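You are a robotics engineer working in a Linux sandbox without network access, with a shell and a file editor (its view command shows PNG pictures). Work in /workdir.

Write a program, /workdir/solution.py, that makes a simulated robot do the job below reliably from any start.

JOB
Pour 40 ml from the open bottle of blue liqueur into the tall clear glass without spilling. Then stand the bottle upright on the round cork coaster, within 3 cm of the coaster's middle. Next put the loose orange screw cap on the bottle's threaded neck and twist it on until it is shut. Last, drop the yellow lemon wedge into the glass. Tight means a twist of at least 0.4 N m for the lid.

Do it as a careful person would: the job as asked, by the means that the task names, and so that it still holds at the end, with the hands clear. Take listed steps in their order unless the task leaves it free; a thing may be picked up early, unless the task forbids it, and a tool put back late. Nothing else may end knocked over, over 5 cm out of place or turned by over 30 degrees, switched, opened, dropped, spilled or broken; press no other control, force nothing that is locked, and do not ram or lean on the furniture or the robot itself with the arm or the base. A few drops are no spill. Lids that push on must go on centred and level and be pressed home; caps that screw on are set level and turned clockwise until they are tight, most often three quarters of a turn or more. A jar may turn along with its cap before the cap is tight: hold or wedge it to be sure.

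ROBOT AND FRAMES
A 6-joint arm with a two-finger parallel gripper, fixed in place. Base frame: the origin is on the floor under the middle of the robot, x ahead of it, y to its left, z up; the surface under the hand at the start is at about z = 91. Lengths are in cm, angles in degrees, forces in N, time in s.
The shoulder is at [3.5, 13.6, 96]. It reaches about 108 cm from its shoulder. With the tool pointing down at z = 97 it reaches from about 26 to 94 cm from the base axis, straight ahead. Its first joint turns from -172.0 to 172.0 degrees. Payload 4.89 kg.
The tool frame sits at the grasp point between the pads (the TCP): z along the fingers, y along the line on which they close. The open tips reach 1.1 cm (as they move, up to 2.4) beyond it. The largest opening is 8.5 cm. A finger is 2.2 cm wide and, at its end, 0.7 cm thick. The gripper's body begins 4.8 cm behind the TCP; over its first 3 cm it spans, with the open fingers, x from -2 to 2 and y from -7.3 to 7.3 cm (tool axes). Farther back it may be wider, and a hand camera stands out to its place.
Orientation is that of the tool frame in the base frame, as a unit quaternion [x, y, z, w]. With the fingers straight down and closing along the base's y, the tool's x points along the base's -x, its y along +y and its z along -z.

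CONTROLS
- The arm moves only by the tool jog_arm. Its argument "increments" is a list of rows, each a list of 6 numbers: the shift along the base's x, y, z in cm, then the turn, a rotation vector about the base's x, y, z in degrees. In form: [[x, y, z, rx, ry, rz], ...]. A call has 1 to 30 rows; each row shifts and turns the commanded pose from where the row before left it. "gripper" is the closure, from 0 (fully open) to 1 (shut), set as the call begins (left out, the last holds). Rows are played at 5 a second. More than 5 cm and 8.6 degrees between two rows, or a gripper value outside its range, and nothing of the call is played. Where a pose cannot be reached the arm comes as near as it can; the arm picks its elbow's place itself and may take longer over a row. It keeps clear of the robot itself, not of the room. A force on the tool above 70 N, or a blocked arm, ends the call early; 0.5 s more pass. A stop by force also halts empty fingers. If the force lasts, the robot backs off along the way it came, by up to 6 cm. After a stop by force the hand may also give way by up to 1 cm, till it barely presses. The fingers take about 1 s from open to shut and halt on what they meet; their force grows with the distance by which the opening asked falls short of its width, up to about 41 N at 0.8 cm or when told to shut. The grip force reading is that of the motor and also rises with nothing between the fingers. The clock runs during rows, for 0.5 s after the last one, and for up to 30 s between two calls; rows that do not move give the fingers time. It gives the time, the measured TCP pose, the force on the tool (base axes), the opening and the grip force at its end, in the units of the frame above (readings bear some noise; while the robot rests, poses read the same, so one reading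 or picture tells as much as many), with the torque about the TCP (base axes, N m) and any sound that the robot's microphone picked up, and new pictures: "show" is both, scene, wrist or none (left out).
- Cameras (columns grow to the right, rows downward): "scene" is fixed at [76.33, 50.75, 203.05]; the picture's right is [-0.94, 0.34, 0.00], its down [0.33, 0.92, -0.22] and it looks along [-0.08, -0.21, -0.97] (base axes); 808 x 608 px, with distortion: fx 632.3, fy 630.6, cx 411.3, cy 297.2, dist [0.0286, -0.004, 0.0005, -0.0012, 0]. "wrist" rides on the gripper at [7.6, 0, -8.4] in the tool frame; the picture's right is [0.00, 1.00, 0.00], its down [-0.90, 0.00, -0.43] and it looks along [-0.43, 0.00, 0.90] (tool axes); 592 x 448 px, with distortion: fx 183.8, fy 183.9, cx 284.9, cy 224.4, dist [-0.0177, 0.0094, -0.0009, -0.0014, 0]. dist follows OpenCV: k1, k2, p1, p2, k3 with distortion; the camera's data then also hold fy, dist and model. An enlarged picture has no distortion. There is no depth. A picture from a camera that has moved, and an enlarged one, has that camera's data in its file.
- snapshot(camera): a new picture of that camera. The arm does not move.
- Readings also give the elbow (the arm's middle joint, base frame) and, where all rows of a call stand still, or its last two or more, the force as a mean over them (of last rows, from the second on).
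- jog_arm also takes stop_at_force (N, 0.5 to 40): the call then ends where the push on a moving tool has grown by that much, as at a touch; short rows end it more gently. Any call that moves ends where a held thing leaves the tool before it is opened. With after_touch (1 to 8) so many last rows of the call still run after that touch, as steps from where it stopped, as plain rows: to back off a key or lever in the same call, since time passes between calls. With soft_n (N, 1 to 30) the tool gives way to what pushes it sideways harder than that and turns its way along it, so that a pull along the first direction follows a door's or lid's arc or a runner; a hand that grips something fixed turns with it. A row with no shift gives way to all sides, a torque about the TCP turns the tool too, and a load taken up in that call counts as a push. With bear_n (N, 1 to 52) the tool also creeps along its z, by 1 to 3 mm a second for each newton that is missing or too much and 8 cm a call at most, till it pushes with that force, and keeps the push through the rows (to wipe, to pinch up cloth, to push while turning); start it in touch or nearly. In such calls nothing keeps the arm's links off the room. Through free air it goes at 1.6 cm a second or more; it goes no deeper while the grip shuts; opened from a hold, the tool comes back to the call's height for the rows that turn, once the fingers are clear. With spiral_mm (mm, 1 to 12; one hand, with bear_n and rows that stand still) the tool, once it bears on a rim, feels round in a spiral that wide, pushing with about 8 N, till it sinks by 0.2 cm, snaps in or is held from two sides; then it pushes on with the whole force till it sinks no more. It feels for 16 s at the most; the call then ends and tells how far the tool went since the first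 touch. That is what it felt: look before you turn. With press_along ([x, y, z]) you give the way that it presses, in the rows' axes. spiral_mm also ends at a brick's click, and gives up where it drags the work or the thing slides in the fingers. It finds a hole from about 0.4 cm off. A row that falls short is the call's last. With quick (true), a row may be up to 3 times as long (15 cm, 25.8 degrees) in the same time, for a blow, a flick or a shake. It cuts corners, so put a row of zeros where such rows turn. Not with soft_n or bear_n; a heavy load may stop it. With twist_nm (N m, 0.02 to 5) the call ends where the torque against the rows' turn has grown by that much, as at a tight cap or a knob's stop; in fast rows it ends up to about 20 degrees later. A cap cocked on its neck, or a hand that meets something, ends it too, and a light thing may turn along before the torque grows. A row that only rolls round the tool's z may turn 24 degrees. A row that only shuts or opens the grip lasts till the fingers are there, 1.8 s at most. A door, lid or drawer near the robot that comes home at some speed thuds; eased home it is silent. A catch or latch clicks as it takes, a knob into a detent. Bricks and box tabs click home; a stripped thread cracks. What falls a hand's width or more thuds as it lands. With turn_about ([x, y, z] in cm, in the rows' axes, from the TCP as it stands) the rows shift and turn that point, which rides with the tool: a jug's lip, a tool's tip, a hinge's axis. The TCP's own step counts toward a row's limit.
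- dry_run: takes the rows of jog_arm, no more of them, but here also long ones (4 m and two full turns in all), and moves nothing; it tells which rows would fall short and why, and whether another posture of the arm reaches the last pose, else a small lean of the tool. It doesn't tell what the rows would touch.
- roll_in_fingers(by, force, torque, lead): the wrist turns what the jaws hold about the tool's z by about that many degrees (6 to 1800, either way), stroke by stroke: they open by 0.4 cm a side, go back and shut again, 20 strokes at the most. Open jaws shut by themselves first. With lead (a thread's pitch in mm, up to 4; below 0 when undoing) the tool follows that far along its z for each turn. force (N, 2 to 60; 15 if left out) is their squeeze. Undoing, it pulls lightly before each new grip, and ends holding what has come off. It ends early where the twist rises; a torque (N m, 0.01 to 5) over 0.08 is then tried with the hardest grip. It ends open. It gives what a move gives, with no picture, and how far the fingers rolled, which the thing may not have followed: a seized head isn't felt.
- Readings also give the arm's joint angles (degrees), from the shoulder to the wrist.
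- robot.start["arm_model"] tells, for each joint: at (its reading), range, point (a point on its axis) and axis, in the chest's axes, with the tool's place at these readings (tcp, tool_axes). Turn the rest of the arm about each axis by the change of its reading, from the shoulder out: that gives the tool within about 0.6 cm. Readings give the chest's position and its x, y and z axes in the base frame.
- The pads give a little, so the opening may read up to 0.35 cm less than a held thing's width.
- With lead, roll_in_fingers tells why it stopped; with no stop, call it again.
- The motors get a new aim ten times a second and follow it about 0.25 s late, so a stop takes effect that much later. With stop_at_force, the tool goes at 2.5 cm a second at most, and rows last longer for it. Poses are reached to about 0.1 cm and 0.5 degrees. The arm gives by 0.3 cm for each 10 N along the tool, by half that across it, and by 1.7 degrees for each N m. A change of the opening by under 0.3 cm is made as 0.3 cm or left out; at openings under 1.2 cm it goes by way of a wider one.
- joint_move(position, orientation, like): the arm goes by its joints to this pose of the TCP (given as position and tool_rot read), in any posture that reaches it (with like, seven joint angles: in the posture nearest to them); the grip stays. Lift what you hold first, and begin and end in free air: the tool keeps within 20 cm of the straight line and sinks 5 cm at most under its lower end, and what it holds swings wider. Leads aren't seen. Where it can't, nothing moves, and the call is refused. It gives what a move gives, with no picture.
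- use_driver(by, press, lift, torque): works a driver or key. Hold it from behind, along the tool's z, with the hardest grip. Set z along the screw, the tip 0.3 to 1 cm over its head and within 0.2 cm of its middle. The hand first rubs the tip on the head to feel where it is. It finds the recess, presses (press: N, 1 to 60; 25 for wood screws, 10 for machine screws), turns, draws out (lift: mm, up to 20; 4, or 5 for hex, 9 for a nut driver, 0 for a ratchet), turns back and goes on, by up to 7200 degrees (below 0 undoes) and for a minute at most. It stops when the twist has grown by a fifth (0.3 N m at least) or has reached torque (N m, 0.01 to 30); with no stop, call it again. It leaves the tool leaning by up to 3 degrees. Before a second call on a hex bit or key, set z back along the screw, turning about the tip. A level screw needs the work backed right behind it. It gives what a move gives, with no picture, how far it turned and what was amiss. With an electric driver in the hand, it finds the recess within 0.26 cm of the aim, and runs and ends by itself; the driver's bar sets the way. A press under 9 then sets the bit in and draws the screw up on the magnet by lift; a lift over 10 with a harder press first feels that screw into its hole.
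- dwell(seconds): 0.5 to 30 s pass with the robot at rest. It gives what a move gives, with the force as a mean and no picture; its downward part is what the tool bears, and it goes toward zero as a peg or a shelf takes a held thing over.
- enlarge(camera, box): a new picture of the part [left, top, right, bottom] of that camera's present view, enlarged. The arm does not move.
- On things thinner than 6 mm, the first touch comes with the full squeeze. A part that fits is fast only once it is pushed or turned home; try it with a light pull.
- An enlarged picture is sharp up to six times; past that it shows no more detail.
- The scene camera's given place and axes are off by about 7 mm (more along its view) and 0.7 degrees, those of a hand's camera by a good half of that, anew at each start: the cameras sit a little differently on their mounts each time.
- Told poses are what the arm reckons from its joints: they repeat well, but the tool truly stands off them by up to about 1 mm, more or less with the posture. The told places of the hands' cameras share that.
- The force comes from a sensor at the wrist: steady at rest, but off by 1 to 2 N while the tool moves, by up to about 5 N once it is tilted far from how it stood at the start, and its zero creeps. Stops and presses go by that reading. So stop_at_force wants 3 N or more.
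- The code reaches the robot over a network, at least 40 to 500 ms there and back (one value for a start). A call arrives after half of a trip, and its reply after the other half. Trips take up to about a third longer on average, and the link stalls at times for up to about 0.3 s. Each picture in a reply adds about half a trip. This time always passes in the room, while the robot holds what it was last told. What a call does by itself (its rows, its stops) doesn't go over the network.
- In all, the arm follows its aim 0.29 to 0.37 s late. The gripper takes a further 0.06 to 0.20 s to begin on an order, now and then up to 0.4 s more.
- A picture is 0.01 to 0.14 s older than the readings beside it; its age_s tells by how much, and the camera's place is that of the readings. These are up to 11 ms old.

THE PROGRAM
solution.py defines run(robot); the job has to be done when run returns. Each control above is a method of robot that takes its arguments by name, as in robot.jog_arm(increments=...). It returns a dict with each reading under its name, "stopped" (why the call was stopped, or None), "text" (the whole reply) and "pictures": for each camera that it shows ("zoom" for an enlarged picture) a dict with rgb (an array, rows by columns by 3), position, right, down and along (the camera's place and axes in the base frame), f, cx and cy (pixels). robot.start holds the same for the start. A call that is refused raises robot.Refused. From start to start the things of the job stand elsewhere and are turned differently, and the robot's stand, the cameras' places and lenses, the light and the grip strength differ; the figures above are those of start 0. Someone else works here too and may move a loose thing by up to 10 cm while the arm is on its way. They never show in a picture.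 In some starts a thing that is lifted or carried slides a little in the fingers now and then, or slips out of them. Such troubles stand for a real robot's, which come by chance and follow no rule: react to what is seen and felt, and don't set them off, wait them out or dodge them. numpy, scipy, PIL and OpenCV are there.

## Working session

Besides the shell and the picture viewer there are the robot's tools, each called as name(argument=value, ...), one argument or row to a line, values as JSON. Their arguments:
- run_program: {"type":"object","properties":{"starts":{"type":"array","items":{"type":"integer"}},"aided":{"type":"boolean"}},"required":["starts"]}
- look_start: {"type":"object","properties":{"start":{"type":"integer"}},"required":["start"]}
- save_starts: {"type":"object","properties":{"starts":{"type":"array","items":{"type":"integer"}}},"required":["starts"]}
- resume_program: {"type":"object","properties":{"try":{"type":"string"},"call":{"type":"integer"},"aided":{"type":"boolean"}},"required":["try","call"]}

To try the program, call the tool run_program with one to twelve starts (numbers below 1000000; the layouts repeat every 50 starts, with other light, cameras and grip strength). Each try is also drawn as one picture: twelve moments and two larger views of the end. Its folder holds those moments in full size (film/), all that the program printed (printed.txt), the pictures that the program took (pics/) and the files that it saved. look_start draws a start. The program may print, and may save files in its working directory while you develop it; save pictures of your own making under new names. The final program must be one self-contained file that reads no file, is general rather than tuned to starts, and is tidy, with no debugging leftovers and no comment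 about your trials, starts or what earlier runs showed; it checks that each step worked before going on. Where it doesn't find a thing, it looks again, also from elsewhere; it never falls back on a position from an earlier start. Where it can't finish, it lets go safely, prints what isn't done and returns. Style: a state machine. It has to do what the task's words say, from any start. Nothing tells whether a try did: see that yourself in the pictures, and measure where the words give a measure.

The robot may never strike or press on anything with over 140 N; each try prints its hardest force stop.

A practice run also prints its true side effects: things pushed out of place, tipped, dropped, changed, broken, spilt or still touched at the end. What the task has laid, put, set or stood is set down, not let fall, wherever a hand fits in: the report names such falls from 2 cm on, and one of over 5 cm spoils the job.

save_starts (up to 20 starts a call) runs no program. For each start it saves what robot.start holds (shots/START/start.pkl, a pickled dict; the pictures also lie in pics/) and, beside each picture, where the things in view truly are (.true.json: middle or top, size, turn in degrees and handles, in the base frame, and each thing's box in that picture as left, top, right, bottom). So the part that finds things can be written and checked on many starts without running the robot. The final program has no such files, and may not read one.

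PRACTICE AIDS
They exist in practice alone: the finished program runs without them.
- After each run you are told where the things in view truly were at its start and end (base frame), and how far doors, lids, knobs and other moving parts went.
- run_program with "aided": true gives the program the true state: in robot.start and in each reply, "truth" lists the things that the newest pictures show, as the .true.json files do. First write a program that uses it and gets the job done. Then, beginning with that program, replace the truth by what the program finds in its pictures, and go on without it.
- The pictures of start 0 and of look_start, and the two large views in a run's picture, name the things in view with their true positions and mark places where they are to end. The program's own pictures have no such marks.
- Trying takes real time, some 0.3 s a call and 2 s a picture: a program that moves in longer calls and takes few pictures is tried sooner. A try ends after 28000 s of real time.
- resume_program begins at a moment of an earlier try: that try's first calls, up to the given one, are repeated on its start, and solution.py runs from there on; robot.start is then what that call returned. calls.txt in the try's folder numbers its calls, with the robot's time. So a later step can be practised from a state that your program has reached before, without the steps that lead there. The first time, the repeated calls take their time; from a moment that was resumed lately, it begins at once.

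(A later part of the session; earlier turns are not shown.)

```bash
cd /workdir/dev; cat src/a_head.py; cat src/b_room.py
```

```text
"""Pour a measure of liqueur, stand and cap the bottle, and garnish the glass.

The fixed camera finds the things and notices when they are moved. The hand camera, calibrated on
the coaster, gives the places that the fingers go to, and the level in the glass. Lengths are in cm,
angles in degrees, forces in N, torques in N m and volumes in ml.
"""
import copy
import itertools
from collections import Counter

import cv2
import numpy as np
from numpy.linalg import norm
from scipy.ndimage import maximum_filter1d
from scipy.optimize import least_squares
from scipy.spatial.transform import Rotation, Slerp

# The job.
MEASURE = 40.0
TIGHT = 0.4

# The things.
COUNTER = 91.0
COASTER_RADIUS, COASTER_HEIGHT = 5.0, 0.6
BOTTLE_RADIUS, BOTTLE_HEIGHT = 3.7, 29.8
MOUTH_RADIUS = 1.27
COLLAR_RADIUS, COLLAR_FOOT, COLLAR_TOP = 1.73, 27.15, 27.5
CAP_RADIUS, CAP_HEIGHT = 1.75, 2.4
CAPPED_HEIGHT = 30.1
RIM_RADIUS, GLASS_HEIGHT = 3.05, 15.0
BORE_RADIUS, GLASS_FLOOR, MENISCUS = 2.85, 1.2, 0.08
FILM = 3.5  # the volume that just covers the glass's floor
WEDGE_LENGTH, WEDGE_HEIGHT = 4.8, 1.8

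# The liqueur runs at FLOW * (degrees past the tilt that brings it to the lip) ** 1.5 ml a second.
FLOW, ML_PER_DEGREE = 3.8, 46.0
FULL, FLOWING, READY = 81.5, 84.0, 62.0  # tilts: where a full bottle begins to run, a usual one, and well short

# The arm and its hand.
BASE = np.array([6.0, 0.0, 96.0])
STAND = [(6.0, 0.0, 8.0, 12.0), (-7.5, -22.0, 9.5, 150.0)]  # its foot and the mast behind it: x, y, radius, height
UPPER_ARM, FOREARM, WRIST_SIDE, WRIST_OUT, HAND = 42.5, 39.2, 13.4, 10.0, 24.2
JOINT_RANGE = np.array([[-167, -92, 4, -63, -166, -172], [167, 109, 161, 270, 166, 172]])
OPEN, FINGER_TIP, FINGER_HALF_WIDTH, PALM = 8.5, 2.35, 1.1, 4.8
# The posture of the wrist is the sign of the fifth joint; a SIDEWAYS hand takes the one with the wrist on top.
OVERHAND, FLIPPED, SIDEWAYS = 1, -1, 0
IN_LINE = 13.0  # this near to zero, the fifth joint is only driven across, with the other joints at rest
PALM_REACH, PALM_PUSH = 77.5, 63.0  # how far out the palm lies flat on the bottle's cap, and how hard it presses
ACROSS, ASKEW = 4.5, 6.3  # openings round the wedge: across it, or askew where there is no room for that
PINCH = 1.35  # the opening asked for a hold on the wedge
HOVER = 2.6  # the held cap's height above the mouth while the hand camera looks at the two
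SHOULDER, SLACK = 18.0, 1.5  # the highest safe grip on the bottle, and how far it may have slid down unnoticed
BOTTLE_GRIPS = (12.0, 0), (16.3, 0), (16.3, 12), (16.3, 22)  # height above the foot, pitch of the fingers

X, Y, UP = np.eye(3)
STILL = [0.0] * 6


class Trouble(Exception):
    """A step could not be carried through."""


# ---------------------------------------------------------------- geometry

def turn(axis, degrees):
    return Rotation.from_rotvec(np.asarray(axis) * degrees, degrees=True).as_matrix()


def turn_between(first, second):
    """Rotation vector that takes the first axes to the second."""
    return Rotation.from_matrix(second @ np.swapaxes(first, -1, -2)).as_rotvec(degrees=True)


def heading(azimuth):
    return turn(UP, azimuth) @ X


def azimuth_of(vector):
    return np.degrees(np.arctan2(vector[1], vector[0]))


def at(spot, height):
    """The point that high above the counter at a spot."""
    return np.array([spot[0], spot[1], COUNTER + height])


def downward(azimuth, lean=0.0):
    """Fingers down with the camera towards the azimuth; a lean swings the fingers that way."""
    return turn(UP, azimuth) @ turn(Y, -lean) @ np.diag([1.0, -1.0, -1.0])


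def level(azimuth):
    """Fingers level and pointing along the azimuth, with the camera on top."""
    return downward(azimuth, 90)


def skeleton(joints):
    """Tool place, tool axes and the points along the arm, for one or many sets of joint angles."""
    swing, shoulder, bend, pitch, yaw, roll = np.radians(np.moveaxis(joints, -1, 0))[..., None]
    ahead = np.cos(swing) * X + np.sin(swing) * Y
    left = np.cross(UP, ahead)

    def tilted(angle):
        return np.sin(angle) * ahead + np.cos(angle) * UP

    elbow = BASE + UPPER_ARM * tilted(shoulder)
    first = elbow + FOREARM * tilted(shoulder + bend)
    second = first + WRIST_SIDE * left
    back, out = tilted(shoulder + bend - pitch), tilted(shoulder + bend - pitch + np.pi / 2)
    third = second + WRIST_OUT * out
    z, across = np.cos(yaw) * left - np.sin(yaw) * back, np.sin(yaw) * left + np.cos(yaw) * back
    x = np.sin(roll) * across - np.cos(roll) * out
    points = BASE + WRIST_SIDE * left, elbow + WRIST_SIDE * left, elbow, first, second, third
    return third + HAND * z, np.stack([x, np.cross(z, x), z], -1), np.stack(points, -2)


def joints_for(place, axes, posture):
    """Joint angles that reach a pose with the elbow up, or None."""
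    wrist = place - HAND * axes[:, 2] - BASE
    if norm(wrist[:2]) < WRIST_SIDE + 3:
        return None
    swing = azimuth_of(wrist) - np.degrees(np.arcsin(WRIST_SIDE / norm(wrist[:2])))
    plane = turn(UP, swing)
    wrist, z = wrist @ plane, axes[:, 2] @ plane
    posture = posture or (FLIPPED if z[0] > 0 else OVERHAND)
    tilt = np.arctan2(-posture * z[0], -posture * z[2])
    out, up = wrist[0] - WRIST_OUT * np.cos(tilt), wrist[2] + WRIST_OUT * np.sin(tilt)
    stretch = (out ** 2 + up ** 2 - UPPER_ARM ** 2 - FOREARM ** 2) / (2 * UPPER_ARM * FOREARM)
    if abs(stretch) > 1:
        return None
    bend = np.arccos(stretch)
    shoulder = np.arctan2(out, up) - np.arctan2(FOREARM * np.sin(bend), UPPER_ARM + FOREARM * stretch)
    yaw = posture * np.arccos(np.clip(z[1], -1, 1))
    joints = np.r_[swing, np.degrees([shoulder, bend, shoulder + bend - tilt, yaw]), 0.0]
    joints[3] = (joints[3] + 76) % 360 - 76
    joints[5] = azimuth_of(axes[:, 0] @ skeleton(joints)[1])
    return joints if (joints > JOINT_RANGE[0]).all() and (joints < JOINT_RANGE[1]).all() else None


def raised(joints, height, pull):
    """The same turn of the wrist, with the tool at least that high and drawn in by `pull`."""
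    place, _, points = skeleton(joints)
    out, _, up = (points[3] - BASE) @ turn(UP, joints[0])
    reach = UPPER_ARM + FOREARM - 1.5
    up = min(up + max(height - place[2], 0), reach - 10)
    out = min(max(out - pull, min(out, 30)), np.sqrt(reach ** 2 - up ** 2))
    stretch = (out ** 2 + up ** 2 - UPPER_ARM ** 2 - FOREARM ** 2) / (2 * UPPER_ARM * FOREARM)
    bend = np.arccos(np.clip(stretch, -1, 1))
    shoulder = np.arctan2(out, up) - np.arctan2(FOREARM * np.sin(bend), UPPER_ARM + FOREARM * stretch)
    shoulder, bend = np.degrees([shoulder, bend])
    pitch = joints[3] + shoulder + bend - joints[1] - joints[2]
    return np.array([joints[0], shoulder, bend, pitch, joints[4], joints[5]])


def between(corners, step):
    """Joint angles along straight legs through the corners, at most `step` apart."""
    legs = [np.linspace(a, b, int(abs(b - a).max() / step) + 2)[1:] for a, b in zip(corners, corners[1:])]
    return np.vstack([corners[0], *legs])


def joint_path(corners, step):
    """The way that the arm takes through the corners: it changes the wrist's posture in one step."""
    path = between(corners, step)
    path[1:-1, 4] = np.copysign(np.maximum(abs(path[1:-1, 4]), IN_LINE), path[1:-1, 4])
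    return path


# ---------------------------------------------------------------- room and planning

def hand_balls(gap, load):
    """Balls (x, y, z, radius) in the tool frame round the hand, with those of the load that it holds."""
    half, tip = gap / 2, np.interp(gap, [3.4, 5, 7.3, OPEN], [FINGER_TIP, 2.15, 1.55, 1.1])
    finger = [(half + 0.3, tip - 1.1, 1.1), (half + 0.6, -1.3, 1.4), (half + 1.2, -3.6, 1.9),
              (4.2 + 0.3 * half, -6.3, 2.1), (3.8, -9.0, 2.6)]
    balls = [(0, side * y, z, radius) for y, z, radius in finger for side in (-1, 1)]
    balls += [(0, 0, -7.6, 2.7), (0, 0, -10.5, 4.1), (0, 0, -14.5, 4.3), (0, 0, -19, 4.7), (0, 0, -24.2, 5.8),
              (-3.9, 0, -9.4, 2.0), (-3.9, 0, -12, 2.0), (8.0, 0, -9.7, 3.1)]
    return np.array([*balls, *load])


ARM_BALLS = [  # the point of the skeleton, the share of the way from it to the next, and the radius
    *[(0, share, 6.5) for share in (0.2, 0.4, 0.6, 0.8, 1.0)], (1, -0.15, 7.0), (2, 0, 6.5),
    *[(2, share, 5.3) for share in (0.17, 0.33, 0.5, 0.67, 0.83)],
    *[(3, share, 5.5) for share in (-0.19, 0.15, 0.55)], *[(4, share, 5.5) for share in (-0.25, 0.3, 1.0)]]
ARM_SHARES = np.array([np.eye(6)[point] * (1 - share) + np.eye(6)[point + 1] * share for point, share, _ in ARM_BALLS])
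ARM_RADII = np.array(ARM_BALLS)[:, 2]
BIG_LINKS = 11  # the first so many balls lie where the hand could swing into its own arm
SMALL_LOAD = ((-1, 0, 1.2, 1.3), (1, 0, 1.2, 1.3))

POSTS = {  # upright cylinders (radius, height) round each thing
    "bottle": [(4.3, 20.0), (3.2, 22.5), (2.4, 31.0)],
    "glass": [(3.7, GLASS_HEIGHT)],
    "coaster": [(COASTER_RADIUS, COASTER_HEIGHT)],
    "cap": [(CAP_RADIUS, CAP_HEIGHT)],
    "lemon": [(WEDGE_LENGTH / 2, WEDGE_HEIGHT)],
    "lime": [(WEDGE_LENGTH / 2, WEDGE_HEIGHT)],
}


class Room:
    """Where the things stand, and which moves keep clear of them.

    Walls run along the counter's edges, so the rectangle in those directions round everything that
    has stood in the room is free of them. Moves are chosen to stay inside it.
    """

    def __init__(self, eye):
        self.eye = eye
        self.spots = {}
        self.edges = np.eye(2)
        self.filled = [(*BASE[:2], 25.0)]

    def put(self, name, spot):
        self.spots[name] = np.array(spot[:2], float)
        self.filled.append((*spot[:2], POSTS[name][0][0] + 1.5))

    def free(self, spot, but):
        """The distance from a spot to the nearest thing but one."""
        return min(norm(spot - other) - POSTS[name][0][0] for name, other in self.spots.items() if name != but)

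    def balls(self, joints, gap, load):
        place, axes, points = skeleton(np.atleast_2d(joints))
        hand = hand_balls(gap, load)
        centres = place[:, None] + hand[:, :3] @ np.swapaxes(axes, 1, 2)
        return np.concatenate([ARM_SHARES @ points, centres], 1), np.r_[ARM_RADII, hand[:, 3]]

    def note_arm(self, joints, gap):
        centres, radii = self.balls(joints, gap, ())
        self.filled += [(x, y, radius) for (x, y, _), radius in zip(centres[0], radii)]

    def clearance(self, joints, gap, load=(), handled=()):
        """For each set of joint angles: the least gap to a thing, and the reach past the free rectangle."""
        centres, radii = self.balls(joints, gap, load)
        posts = np.array(STAND + [(*spot, *post) for name, spot in self.spots.items() if name not in handled
                                  for post in POSTS[name]])
        beside = norm(centres[:, :, None, :2] - posts[:, :2], axis=-1) - posts[:, 2]
        above = centres[:, :, None, 2] - COUNTER - posts[:, 3]
        gaps = np.where((beside > 0) & (above > 0), np.hypot(beside, above), np.maximum(beside, above))
        gaps[:, :BIG_LINKS, 0] = np.inf
        gaps = np.minimum(gaps.min(-1), centres[..., 2] - COUNTER) - radii
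        own = norm(centres[:, len(ARM_RADII):, None] - centres[:, None, :BIG_LINKS], axis=-1)
        own -= radii[len(ARM_RADII):, None] + radii[:BIG_LINKS]

        filled = np.array(self.filled)
        inside, ours = filled[:, :2] @ self.edges, centres[..., :2] @ self.edges
        low, high = (inside - filled[:, 2:]).min(0), (inside + filled[:, 2:]).max(0)
        past = np.maximum(low - ours, ours - high).max(-1) + radii
        return np.minimum(gaps.min(1), own.min((1, 2))), past.max(1).clip(0)

    def hidden(self, joints, gap, load, point, radius):
        """How deeply the arm stands in the fixed camera's view of a disc."""
        centres, radii = self.balls(joints, gap, load)
        sight = (self.eye - point) / norm(self.eye - point)
        along = np.maximum((centres - point) @ sight, 0)
        return max(0.0, (radii + radius - norm(centres - point - along[..., None] * sight, axis=-1)).max())

    def cost(self, poses, posture, gap, load=(), handled=(), margin=2.5):
        """How awkward a run of poses is: infinite if one is out of reach or touches something."""
        joints = []
        for pose in poses:
            joints.append(joints_for(*pose, posture))
            if joints[-1] is None:
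                return np.inf
        joints = np.array(joints)
        gaps, past = self.clearance(joints, gap, load, handled)
        if gaps.min() < -0.3 or abs(np.diff(joints, axis=0)).max(initial=0) > 100 or np.ptp(np.sign(joints[:, 4])):
            return np.inf
        wrist_in_line = np.maximum(abs(abs(joints[:, 4]) - 90) - 55, 0).max()
        stretched = np.maximum(abs(joints[:, 2] - 85) - 62, 0).max()
        return 3 * np.maximum(margin - gaps, 0).mean() ** 2 + 2 * past.max() + 0.4 * wrist_in_line + 0.3 * stretched

    def aside(self, joints, gap, load, point, radius):
        """Joint angles, not far from these, that leave the fixed camera's view of a disc free."""
        def options():
            for swing, height, pull in itertools.product(range(-60, 61, 10), (40, 50), (0, 15, 30, 45)):
                goal = raised(joints + swing * np.eye(6)[0], COUNTER + height, pull)
                if (goal > JOINT_RANGE[0]).all() and (goal < JOINT_RANGE[1]).all():
                    gaps, past = self.clearance(goal, gap, load)
                    yield 5 * max(4 - gaps[0], 0) + 2 * past[0] + self.hidden(goal, gap, load, point, radius) \
                        + norm(goal - joints) / 40, goal
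        return cheapest(options(), "no place to stand aside")

    def route(self, start, goal, gap, load, upright):
        """Corners of a path in joint space that keeps clear of everything, and the load upright if asked."""
        margin = np.minimum(self.clearance(np.array([start, goal]), gap, load)[0] - 0.2, 3.5)
        ends, (first, _), _ = skeleton(np.array([start, goal]))

        def cost(path):
            joints = joint_path(path, 2.5)
            if np.ptp(np.sign(joints[:, 4])):
                joints = between(joints, 2.6)
            if (joints < JOINT_RANGE[0] - 3).any() or (joints > JOINT_RANGE[1] + 3).any():
                return np.inf
            gaps, past = self.clearance(joints, gap, load)
            place, axes, _ = skeleton(joints)
            tilt = upright * np.degrees(np.arccos(np.clip(axes[:, 2] @ first[2], -1, 1))).max()
            wanted = np.minimum(margin + 0.25 * norm(place[:, None] - ends, axis=-1), 3.5).min(1)
            if tilt > 30 or (gaps < np.minimum(wanted, 1.0) - 0.5).any():
                return np.inf
            return norm(np.diff(place, axis=0), axis=1).sum() / 10 + len(joints) / 20 + tilt / 10 \
                + 8 * np.maximum(wanted - gaps, 0).max() + 2 * past.max()

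        least, path = min(((cost(path), path) for path in paths_between(start, goal)), key=lambda option: option[0])
        return path if np.isfinite(least) else explore(start, goal, lambda *leg: cost(leg) < 35)


< truncated lines 307-328 >
...        other = min(trees[1 - side], key=lambda path: norm(path[-1] - node))
            trees[side].append([*branch, node])
            if free(node, other[-1]):
                rest, path = [*branch, node, *other[::-1]][::-1 if side else 1], [start]
                while len(rest) > 1:
                    rest = rest[max((k for k in range(2, len(rest)) if free(rest[0], rest[k])), default=1):]
                    path.append(rest[0])
                return path
    raise Trouble("no clear way for the arm")


def cheapest(options, trouble):
    cost, choice = min(options, key=lambda option: option[0], default=(np.inf, None))
    if not np.isfinite(cost):
        raise Trouble(trouble)
    return choice


def azimuths(spot):
    """Directions for a level hand at a spot, with a small cost for turning away from the robot's own."""
    return [(abs(off) / 60, azimuth_of(spot - BASE[:2]) + off) for off in range(-96, 113, 8)]


def plan_overview(room, point):
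    """A pose from which the hand camera looks down on a point and the counter round it."""
    def options():
        outward = azimuth_of(point - BASE)
        for rise, lean in itertools.product((18, 26, 38), (0, 20, 40, 60)):
            place = point + rise * (UP - np.tan(np.radians(lean / 1.5 + 10)) * heading(outward))
            pose = place, downward(outward + 180, -lean)
            yield room.cost([pose], OVERHAND, OPEN, margin=6) + lean / 10 + abs(rise - 26) / 5, pose
    return cheapest(options(), "no place to look from")


def plan_calibration(room):
    """Two heights over the coaster, and at each two turns of the hand half a circle apart."""
    def options():
        spot = room.spots["coaster"]
        inward = np.r_[BASE[:2] - spot, 0] / norm(BASE[:2] - spot)
        for azimuth, (low, high), shift in itertools.product(
                azimuth_of(inward) + np.arange(-15, 166, 30), ((7, 21), (11, 24), (18, 33), (31, 40)),
                range(0, 360, 60)):
            aside = heading(shift)
            places = at(spot, high) + 6 * aside + 0.2 * high * inward, at(spot, low) + 0.2 * low * (aside + inward)
            poses = [(place, downward(azimuth - roll)) for roll in range(0, 181, 30) for place in places]
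            yield room.cost(poses, OVERHAND, OPEN, margin=5) + low / 3, (places, azimuth)
    return cheapest(options(), "no room to look at the coaster")


class Grip:
    """How the hand holds the bottle: so high above its foot, with the fingers pitched down so far.

    The bottle's own axes have their origin at the grip, x towards the mouth and y the same as the tool's.
    """

    def __init__(self, height, pitch):
        self.height, self.pitch, self.upright_pitch = height, pitch, pitch

    def tool(self, axes):
        """The tool's axes for the given axes of the bottle."""
        return axes @ turn(Y, -self.pitch)

    def load(self):
        balls = [(x, 0, 0, 3.9) for x in np.linspace(3.9 - SLACK, 18.5, 7)]
        balls += [(x, 0, 0, 1.8) for x in (24, 26.2, 28.4)]
        balls += [(1 - SLACK, y, z, 1.2) for y, z in ((2.8, 0), (-2.8, 0), (0, 2.8), (0, -2.8))]
        return [(*turn(Y, self.pitch) @ (x - self.height, y, z), radius) for x, y, z, radius in balls]

    def pose(self, spot, azimuth, base, short=0.0):
        """The hand at a bottle whose foot is `base` above the counter, or so far short of it."""
        return at(spot, base + self.height) - short * heading(azimuth), self.tool(level(azimuth))

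    def approach(self, spot, azimuth, base):
        """The poses from which the hand camera sees the collar, short of the bottle, and round it."""
        return [self.pose(spot, azimuth, base + 29 - self.height, 7.5), self.pose(spot, azimuth, base, 7.5),
                self.pose(spot, azimuth, base)]


def hold_options(room, spot, base, grip):
    """Costs and azimuths for the hand round a bottle at a spot."""
    for extra, azimuth in azimuths(spot):
        lifted = [grip.pose(spot, azimuth, base + rise) for rise in (4.5, 8)]
        yield extra + room.cost(grip.approach(spot, azimuth, base), SIDEWAYS, OPEN, (), ["bottle"]) \
            + room.cost(lifted, SIDEWAYS, 7.3, grip.load(), ["bottle"]), azimuth


def plan_bottle_grip(room, base):
    """The grip and the azimuth to take the bottle with, such that it can also be stood on the coaster."""
    def options():
        for rank, (height, pitch) in enumerate(BOTTLE_GRIPS):
            grip = Grip(height, pitch)
            taking, azimuth = min(hold_options(room, room.spots["bottle"], base, grip))
            standing, _ = min(hold_options(room, room.spots["coaster"], COASTER_HEIGHT, grip))
            yield 2.5 * rank + taking + min(standing, 1000), (grip, azimuth)
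    return cheapest(options(), "no way to have the hand round the bottle")


class Pour:
    """Poses that tip the held bottle sideways over the glass."""

    BACK = 16.0

    def __init__(self, glass, grip, azimuth, side):
        self.glass, self.grip, self.azimuth, self.side = glass, grip, azimuth, side

    def axes(self, tilt):
        return level(self.azimuth) @ turn(UP, self.side * tilt)

    def pose(self, tilt, back=0.0):
        """The pose at a tilt, drawn so far back from the glass."""
        lip = (BOTTLE_HEIGHT - self.grip.height) * X + self.side * MOUTH_RADIUS * Y
        target = at(self.glass, GLASS_HEIGHT + 2.0) - 0.6 * self.side * level(self.azimuth)[:, 1]
        place = target - self.axes(max(tilt, FLOWING)) @ lip - back * heading(self.azimuth)
        lowest = heading(tilt)[:2] @ (self.grip.height + SLACK, BOTTLE_RADIUS)
        place[2] = max(place[2], COUNTER + lowest + 4.0)
        return place, self.grip.tool(self.axes(tilt))

    def ready(self, back=0.0):
        """Tipped, but well short of running. Drawn back by BACK, the hand camera sees the level."""
        return self.pose(READY, back)


def plan_pour(room, grip):
    def options():
        glass = room.spots["glass"]
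        for (extra, azimuth), side in itertools.product(azimuths(glass), (1, -1)):
            pour = Pour(glass, grip, azimuth, side)
            poses = [pour.pose(0, Pour.BACK), pour.pose(30, Pour.BACK), pour.ready(Pour.BACK),
                     pour.ready(Pour.BACK / 2), pour.ready(), pour.pose(FLOWING + 5)]
            cost = room.cost(poses, SIDEWAYS, 7.3, grip.load(), ["glass"])
            if np.isfinite(cost):
                joints = joints_for(*poses[4], SIDEWAYS)
                yield extra + cost + room.hidden(joints, 7.3, (), at(glass, GLASS_HEIGHT + 2), 4.0), pour
    return cheapest(options(), "no way to tip the bottle over the glass")


def plan_righting(room, pour):
    """How far back from the glass the bottle is brought upright: as far as the arm has room for."""
    return min((pour.BACK, 11.0, 6.0, 0.0), key=lambda back: room.cost(
        [pour.pose(tilt, back) for tilt in (READY, 30, 0)], SIDEWAYS, 7.3, pour.grip.load(), ["glass"]) - 3 * back)


def outflow(past, seconds):
    """The volume that runs out of the bottle in that time when it is tilted so far past the lip."""
    past = np.maximum(past, 1e-6)
    return ML_PER_DEGREE * (past - (past ** -0.5 + FLOW * seconds / (2 * ML_PER_DEGREE)) ** -2)


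def fit_brim(doses):
    """The tilt at which the unpoured liqueur reached the lip, from doses (tilt, seconds, volume before, after)."""
    brims = FULL + np.arange(-3, 10, 0.02)
    misfit = 0.1 * (brims - FULL) ** 2
    for tilt, seconds, before, after in doses:
        expected, got = outflow(tilt - brims - before / ML_PER_DEGREE, seconds), after - before
        misfit = 0.75 * misfit + ((expected - got) / (1 + 0.05 * (expected + abs(got)))) ** 2
    return brims[misfit.argmin()]


def palm_pose(spot, azimuth, above=0.0):
    """The open hand with its palm on the cap of the bottle that stands on the coaster."""
    return at(spot, COASTER_HEIGHT + CAPPED_HEIGHT - PALM + above), downward(azimuth)


def plan_palm(room):
    """The azimuth that leaves most room to turn clockwise, and the hand's joint angles clear above the cap."""
    def options():
        spot = room.spots["bottle"]
        across = heading(azimuth_of(spot - BASE[:2]) - 90)
        for azimuth, lean in itertools.product(range(0, 360, 10), (0, 10, 20, 30)):
            place, axes = palm_pose(spot, azimuth, 7.5)
            low = joints_for(*palm_pose(spot, azimuth, 0.6), OVERHAND)
            high = joints_for(place, turn(across, lean) @ axes, OVERHAND)
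            if low is not None and high is not None and high[2] > 12 and abs(high[5] - low[5]) < 30:
                yield low[5] + 3 * lean, (azimuth, high)
    return cheapest(options(), "the palm does not reach the cap")


def plan_drawing(room):
    """Poses for the fingertips behind the coaster, before and after they draw it within the palm's reach."""
    def options():
        spot = room.spots["coaster"]
        inward = azimuth_of(BASE[:2] - spot)
        for way, length, back, lean in itertools.product(
                inward + np.arange(-45, 46, 15), np.arange(1.2, 15, 0.8), (1, -1), (0, 20, 40)):
            spare = PALM_REACH - norm(spot + length * heading(way)[:2] - BASE[:2])
            if spare > 0.3:
                axes = downward(way + 90 + 90 * back, back * lean)
                touching = 5.7 - lean / 100  # how far behind its middle the fingers meet the coaster's edge
                poses = [pinch_poses(spot + (shift - touching) * heading(way)[:2], axes, 4.0, 0.1)[1]
                         for shift in (-0.9, length)]
                crowding = max(COASTER_RADIUS + 1 - room.free(spot + length * heading(way)[:2], "coaster"), 0)
                yield room.cost(poses, OVERHAND, 4.0, (), ["coaster"]) + 5 * crowding + max(1.5 - spare, 0) \
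                    + length / 5 + lean / 10 + 20 * (length > 4.5), poses
    return cheapest(options(), "no way to draw the coaster nearer")


def cap_pose(spot, cap, axes, above):
    """The hand with the foot of the cap, given in the tool frame, so far above the standing bottle's mouth."""
    return at(spot, COASTER_HEIGHT + BOTTLE_HEIGHT + above) - axes @ cap, axes


def plan_screwing(room, lean, cap):
    """For fingers that lean so on the cap: the cost, the azimuth to begin at and how far one stroke turns."""
    spot = room.spots["bottle"]
    options = [(np.inf, 0, 0)]
    for azimuth in azimuth_of(BASE[:2] - spot) + np.arange(-40, 181, 10):
        cost = room.cost([cap_pose(spot, cap, downward(azimuth, lean), HOVER)], OVERHAND, 3.5, SMALL_LOAD, ["bottle"])
        stroke = 0
        while stroke < 320 and np.isfinite(cost):
            poses = [cap_pose(spot, cap, downward(azimuth - angle, lean), -1.5) for angle in (stroke, stroke + 20)]
            if room.cost(poses, OVERHAND, 5.0, (), ["bottle"]) > cost + 12:
                break
            stroke += 20
        if stroke >= 60:
            options.append((cost + max(lean / 1.5, -lean / 2) + (320 - stroke) / 25, azimuth, stroke))
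    return min(options)


def pinch_poses(spot, axes, gap, floor):
    """A pose from which the hand camera sees a low thing, and the pinch with the pads' lowest corner at `floor`."""
    corner = FINGER_TIP * -axes[2, 2] + FINGER_HALF_WIDTH * abs(axes[2, 0]) + (gap / 2 + 0.7) * abs(axes[2, 1])
    place = at(spot, 0) - (FINGER_TIP - 0.9) * axes[:, 2]
    place[2] = COUNTER + floor + corner
    return [(place + 2.5 * UP - 3.5 * axes[:, 2], axes), (place, axes)]


def plan_cap_grip(room):
    """The posture, azimuth and lean of a grip on the cap with which it can also be screwed on."""
    def options():
        spot = room.spots["cap"]
        for lean in (0, -10, 10, -20, 20, -30, 30):
            place, axes = pinch_poses(spot, downward(0, lean), 5.5, 0.5)[1]
            screwing = plan_screwing(room, lean, (at(spot, -0.5) - place) @ axes)[0]
            for off, posture in itertools.product(range(-160, 161, 20), (OVERHAND, FLIPPED)):
                azimuth = azimuth_of(BASE[:2] - spot) + off
                poses = pinch_poses(spot, downward(azimuth, lean), 5.5, 0.5)
                yield screwing + room.cost(poses, posture, 5.5, (), ["cap"]) + abs(off) / 200 - posture, \
                    (posture, azimuth, lean)
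    return cheapest(options(), "no way to take the cap")


def lemon_grips(room, lengthwise, failed=()):
    """Costs, with the posture, axes and opening, of pinches on the wedge; those like a failed one cost more."""
    for posture, skew, back, lean, bank in itertools.product(
            (OVERHAND, FLIPPED), (0, -12, 12, -24, 24, -45, 45, -68, 68), (0, 180), range(-56, 57, 7), (0, -7, 7)):
        axes, gap = downward(lengthwise + back + skew, lean) @ turn(X, bank), ACROSS if abs(skew) < 30 else ASKEW
        yield room.cost(pinch_poses(room.spots["lemon"], axes, gap, 0.2), posture, gap, (), ["lemon"]) \
            + (skew / 6) ** 2 + max(lean / 8, -lean / 5) + abs(bank) - posture \
            + sum(4 * (norm(turn_between(axes, other)) < 10) for other in failed), (posture, axes, gap)


def with_bottle_stood(room):
    later = copy.copy(room)
    later.spots = {**room.spots, "bottle": room.spots["coaster"]}
    return later


def bottle_would_block_lemon(room, lengthwise):
    now, later = (min(cost for cost, _ in lemon_grips(stage, lengthwise)) for stage in (room, with_bottle_stood(room)))
    return later > max(12, now + 1)


def plan_laying(room, held):
    """A free spot among the things for the wedge, and joint angles that lay it as the axes `held` took it."""
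    later, inside = with_bottle_stood(room), np.array(list(room.spots.values())) @ room.edges
    spots = np.array(list(itertools.product(*np.linspace(inside.min(0), inside.max(0), 9).T))) @ room.edges.T

    def options():
        for spot, angle in itertools.product(spots, range(-180, 180, 30)):
            poses = pinch_poses(spot, turn(UP, angle) @ held, ACROSS, 0.2)
            again = pinch_poses(spot, downward(azimuth_of(poses[1][1][:, 1]) + 90), ACROSS, 0.2)
            yield room.cost(poses, OVERHAND, ACROSS) + later.cost(again, OVERHAND, ACROSS, margin=5) \
                + abs(angle) / 180 + 3 * max(8 - room.free(spot, "lemon"), 0), (spot, joints_for(*poses[1], OVERHAND))
    return cheapest(options(), "no place to lay the wedge")


def plan_drop(room, middle, lengthwise):
    """A pose that holds the wedge over the glass, end down if it can; the wedge is given in the tool frame."""
    def options():
        glass = room.spots["glass"]
        for posture, off, lean in itertools.product((OVERHAND, FLIPPED), range(-170, 181, 10), range(-80, 81, 10)):
            axes = downward(azimuth_of(glass - BASE[:2]) + off, lean)
            slope = np.degrees(np.arcsin(min(abs(axes[2] @ lengthwise), 1)))
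            place = at(glass, GLASS_HEIGHT + 1.8 + slope / 90) - axes @ middle
            yield room.cost([(place, axes), (place + 5 * UP, axes)], posture, ACROSS) \
                + max(70 - slope, 0) / 5 + abs(lean) / 40 - posture, (posture, place, axes)
    return cheapest(options(), "no way to hold the wedge over the glass")
```

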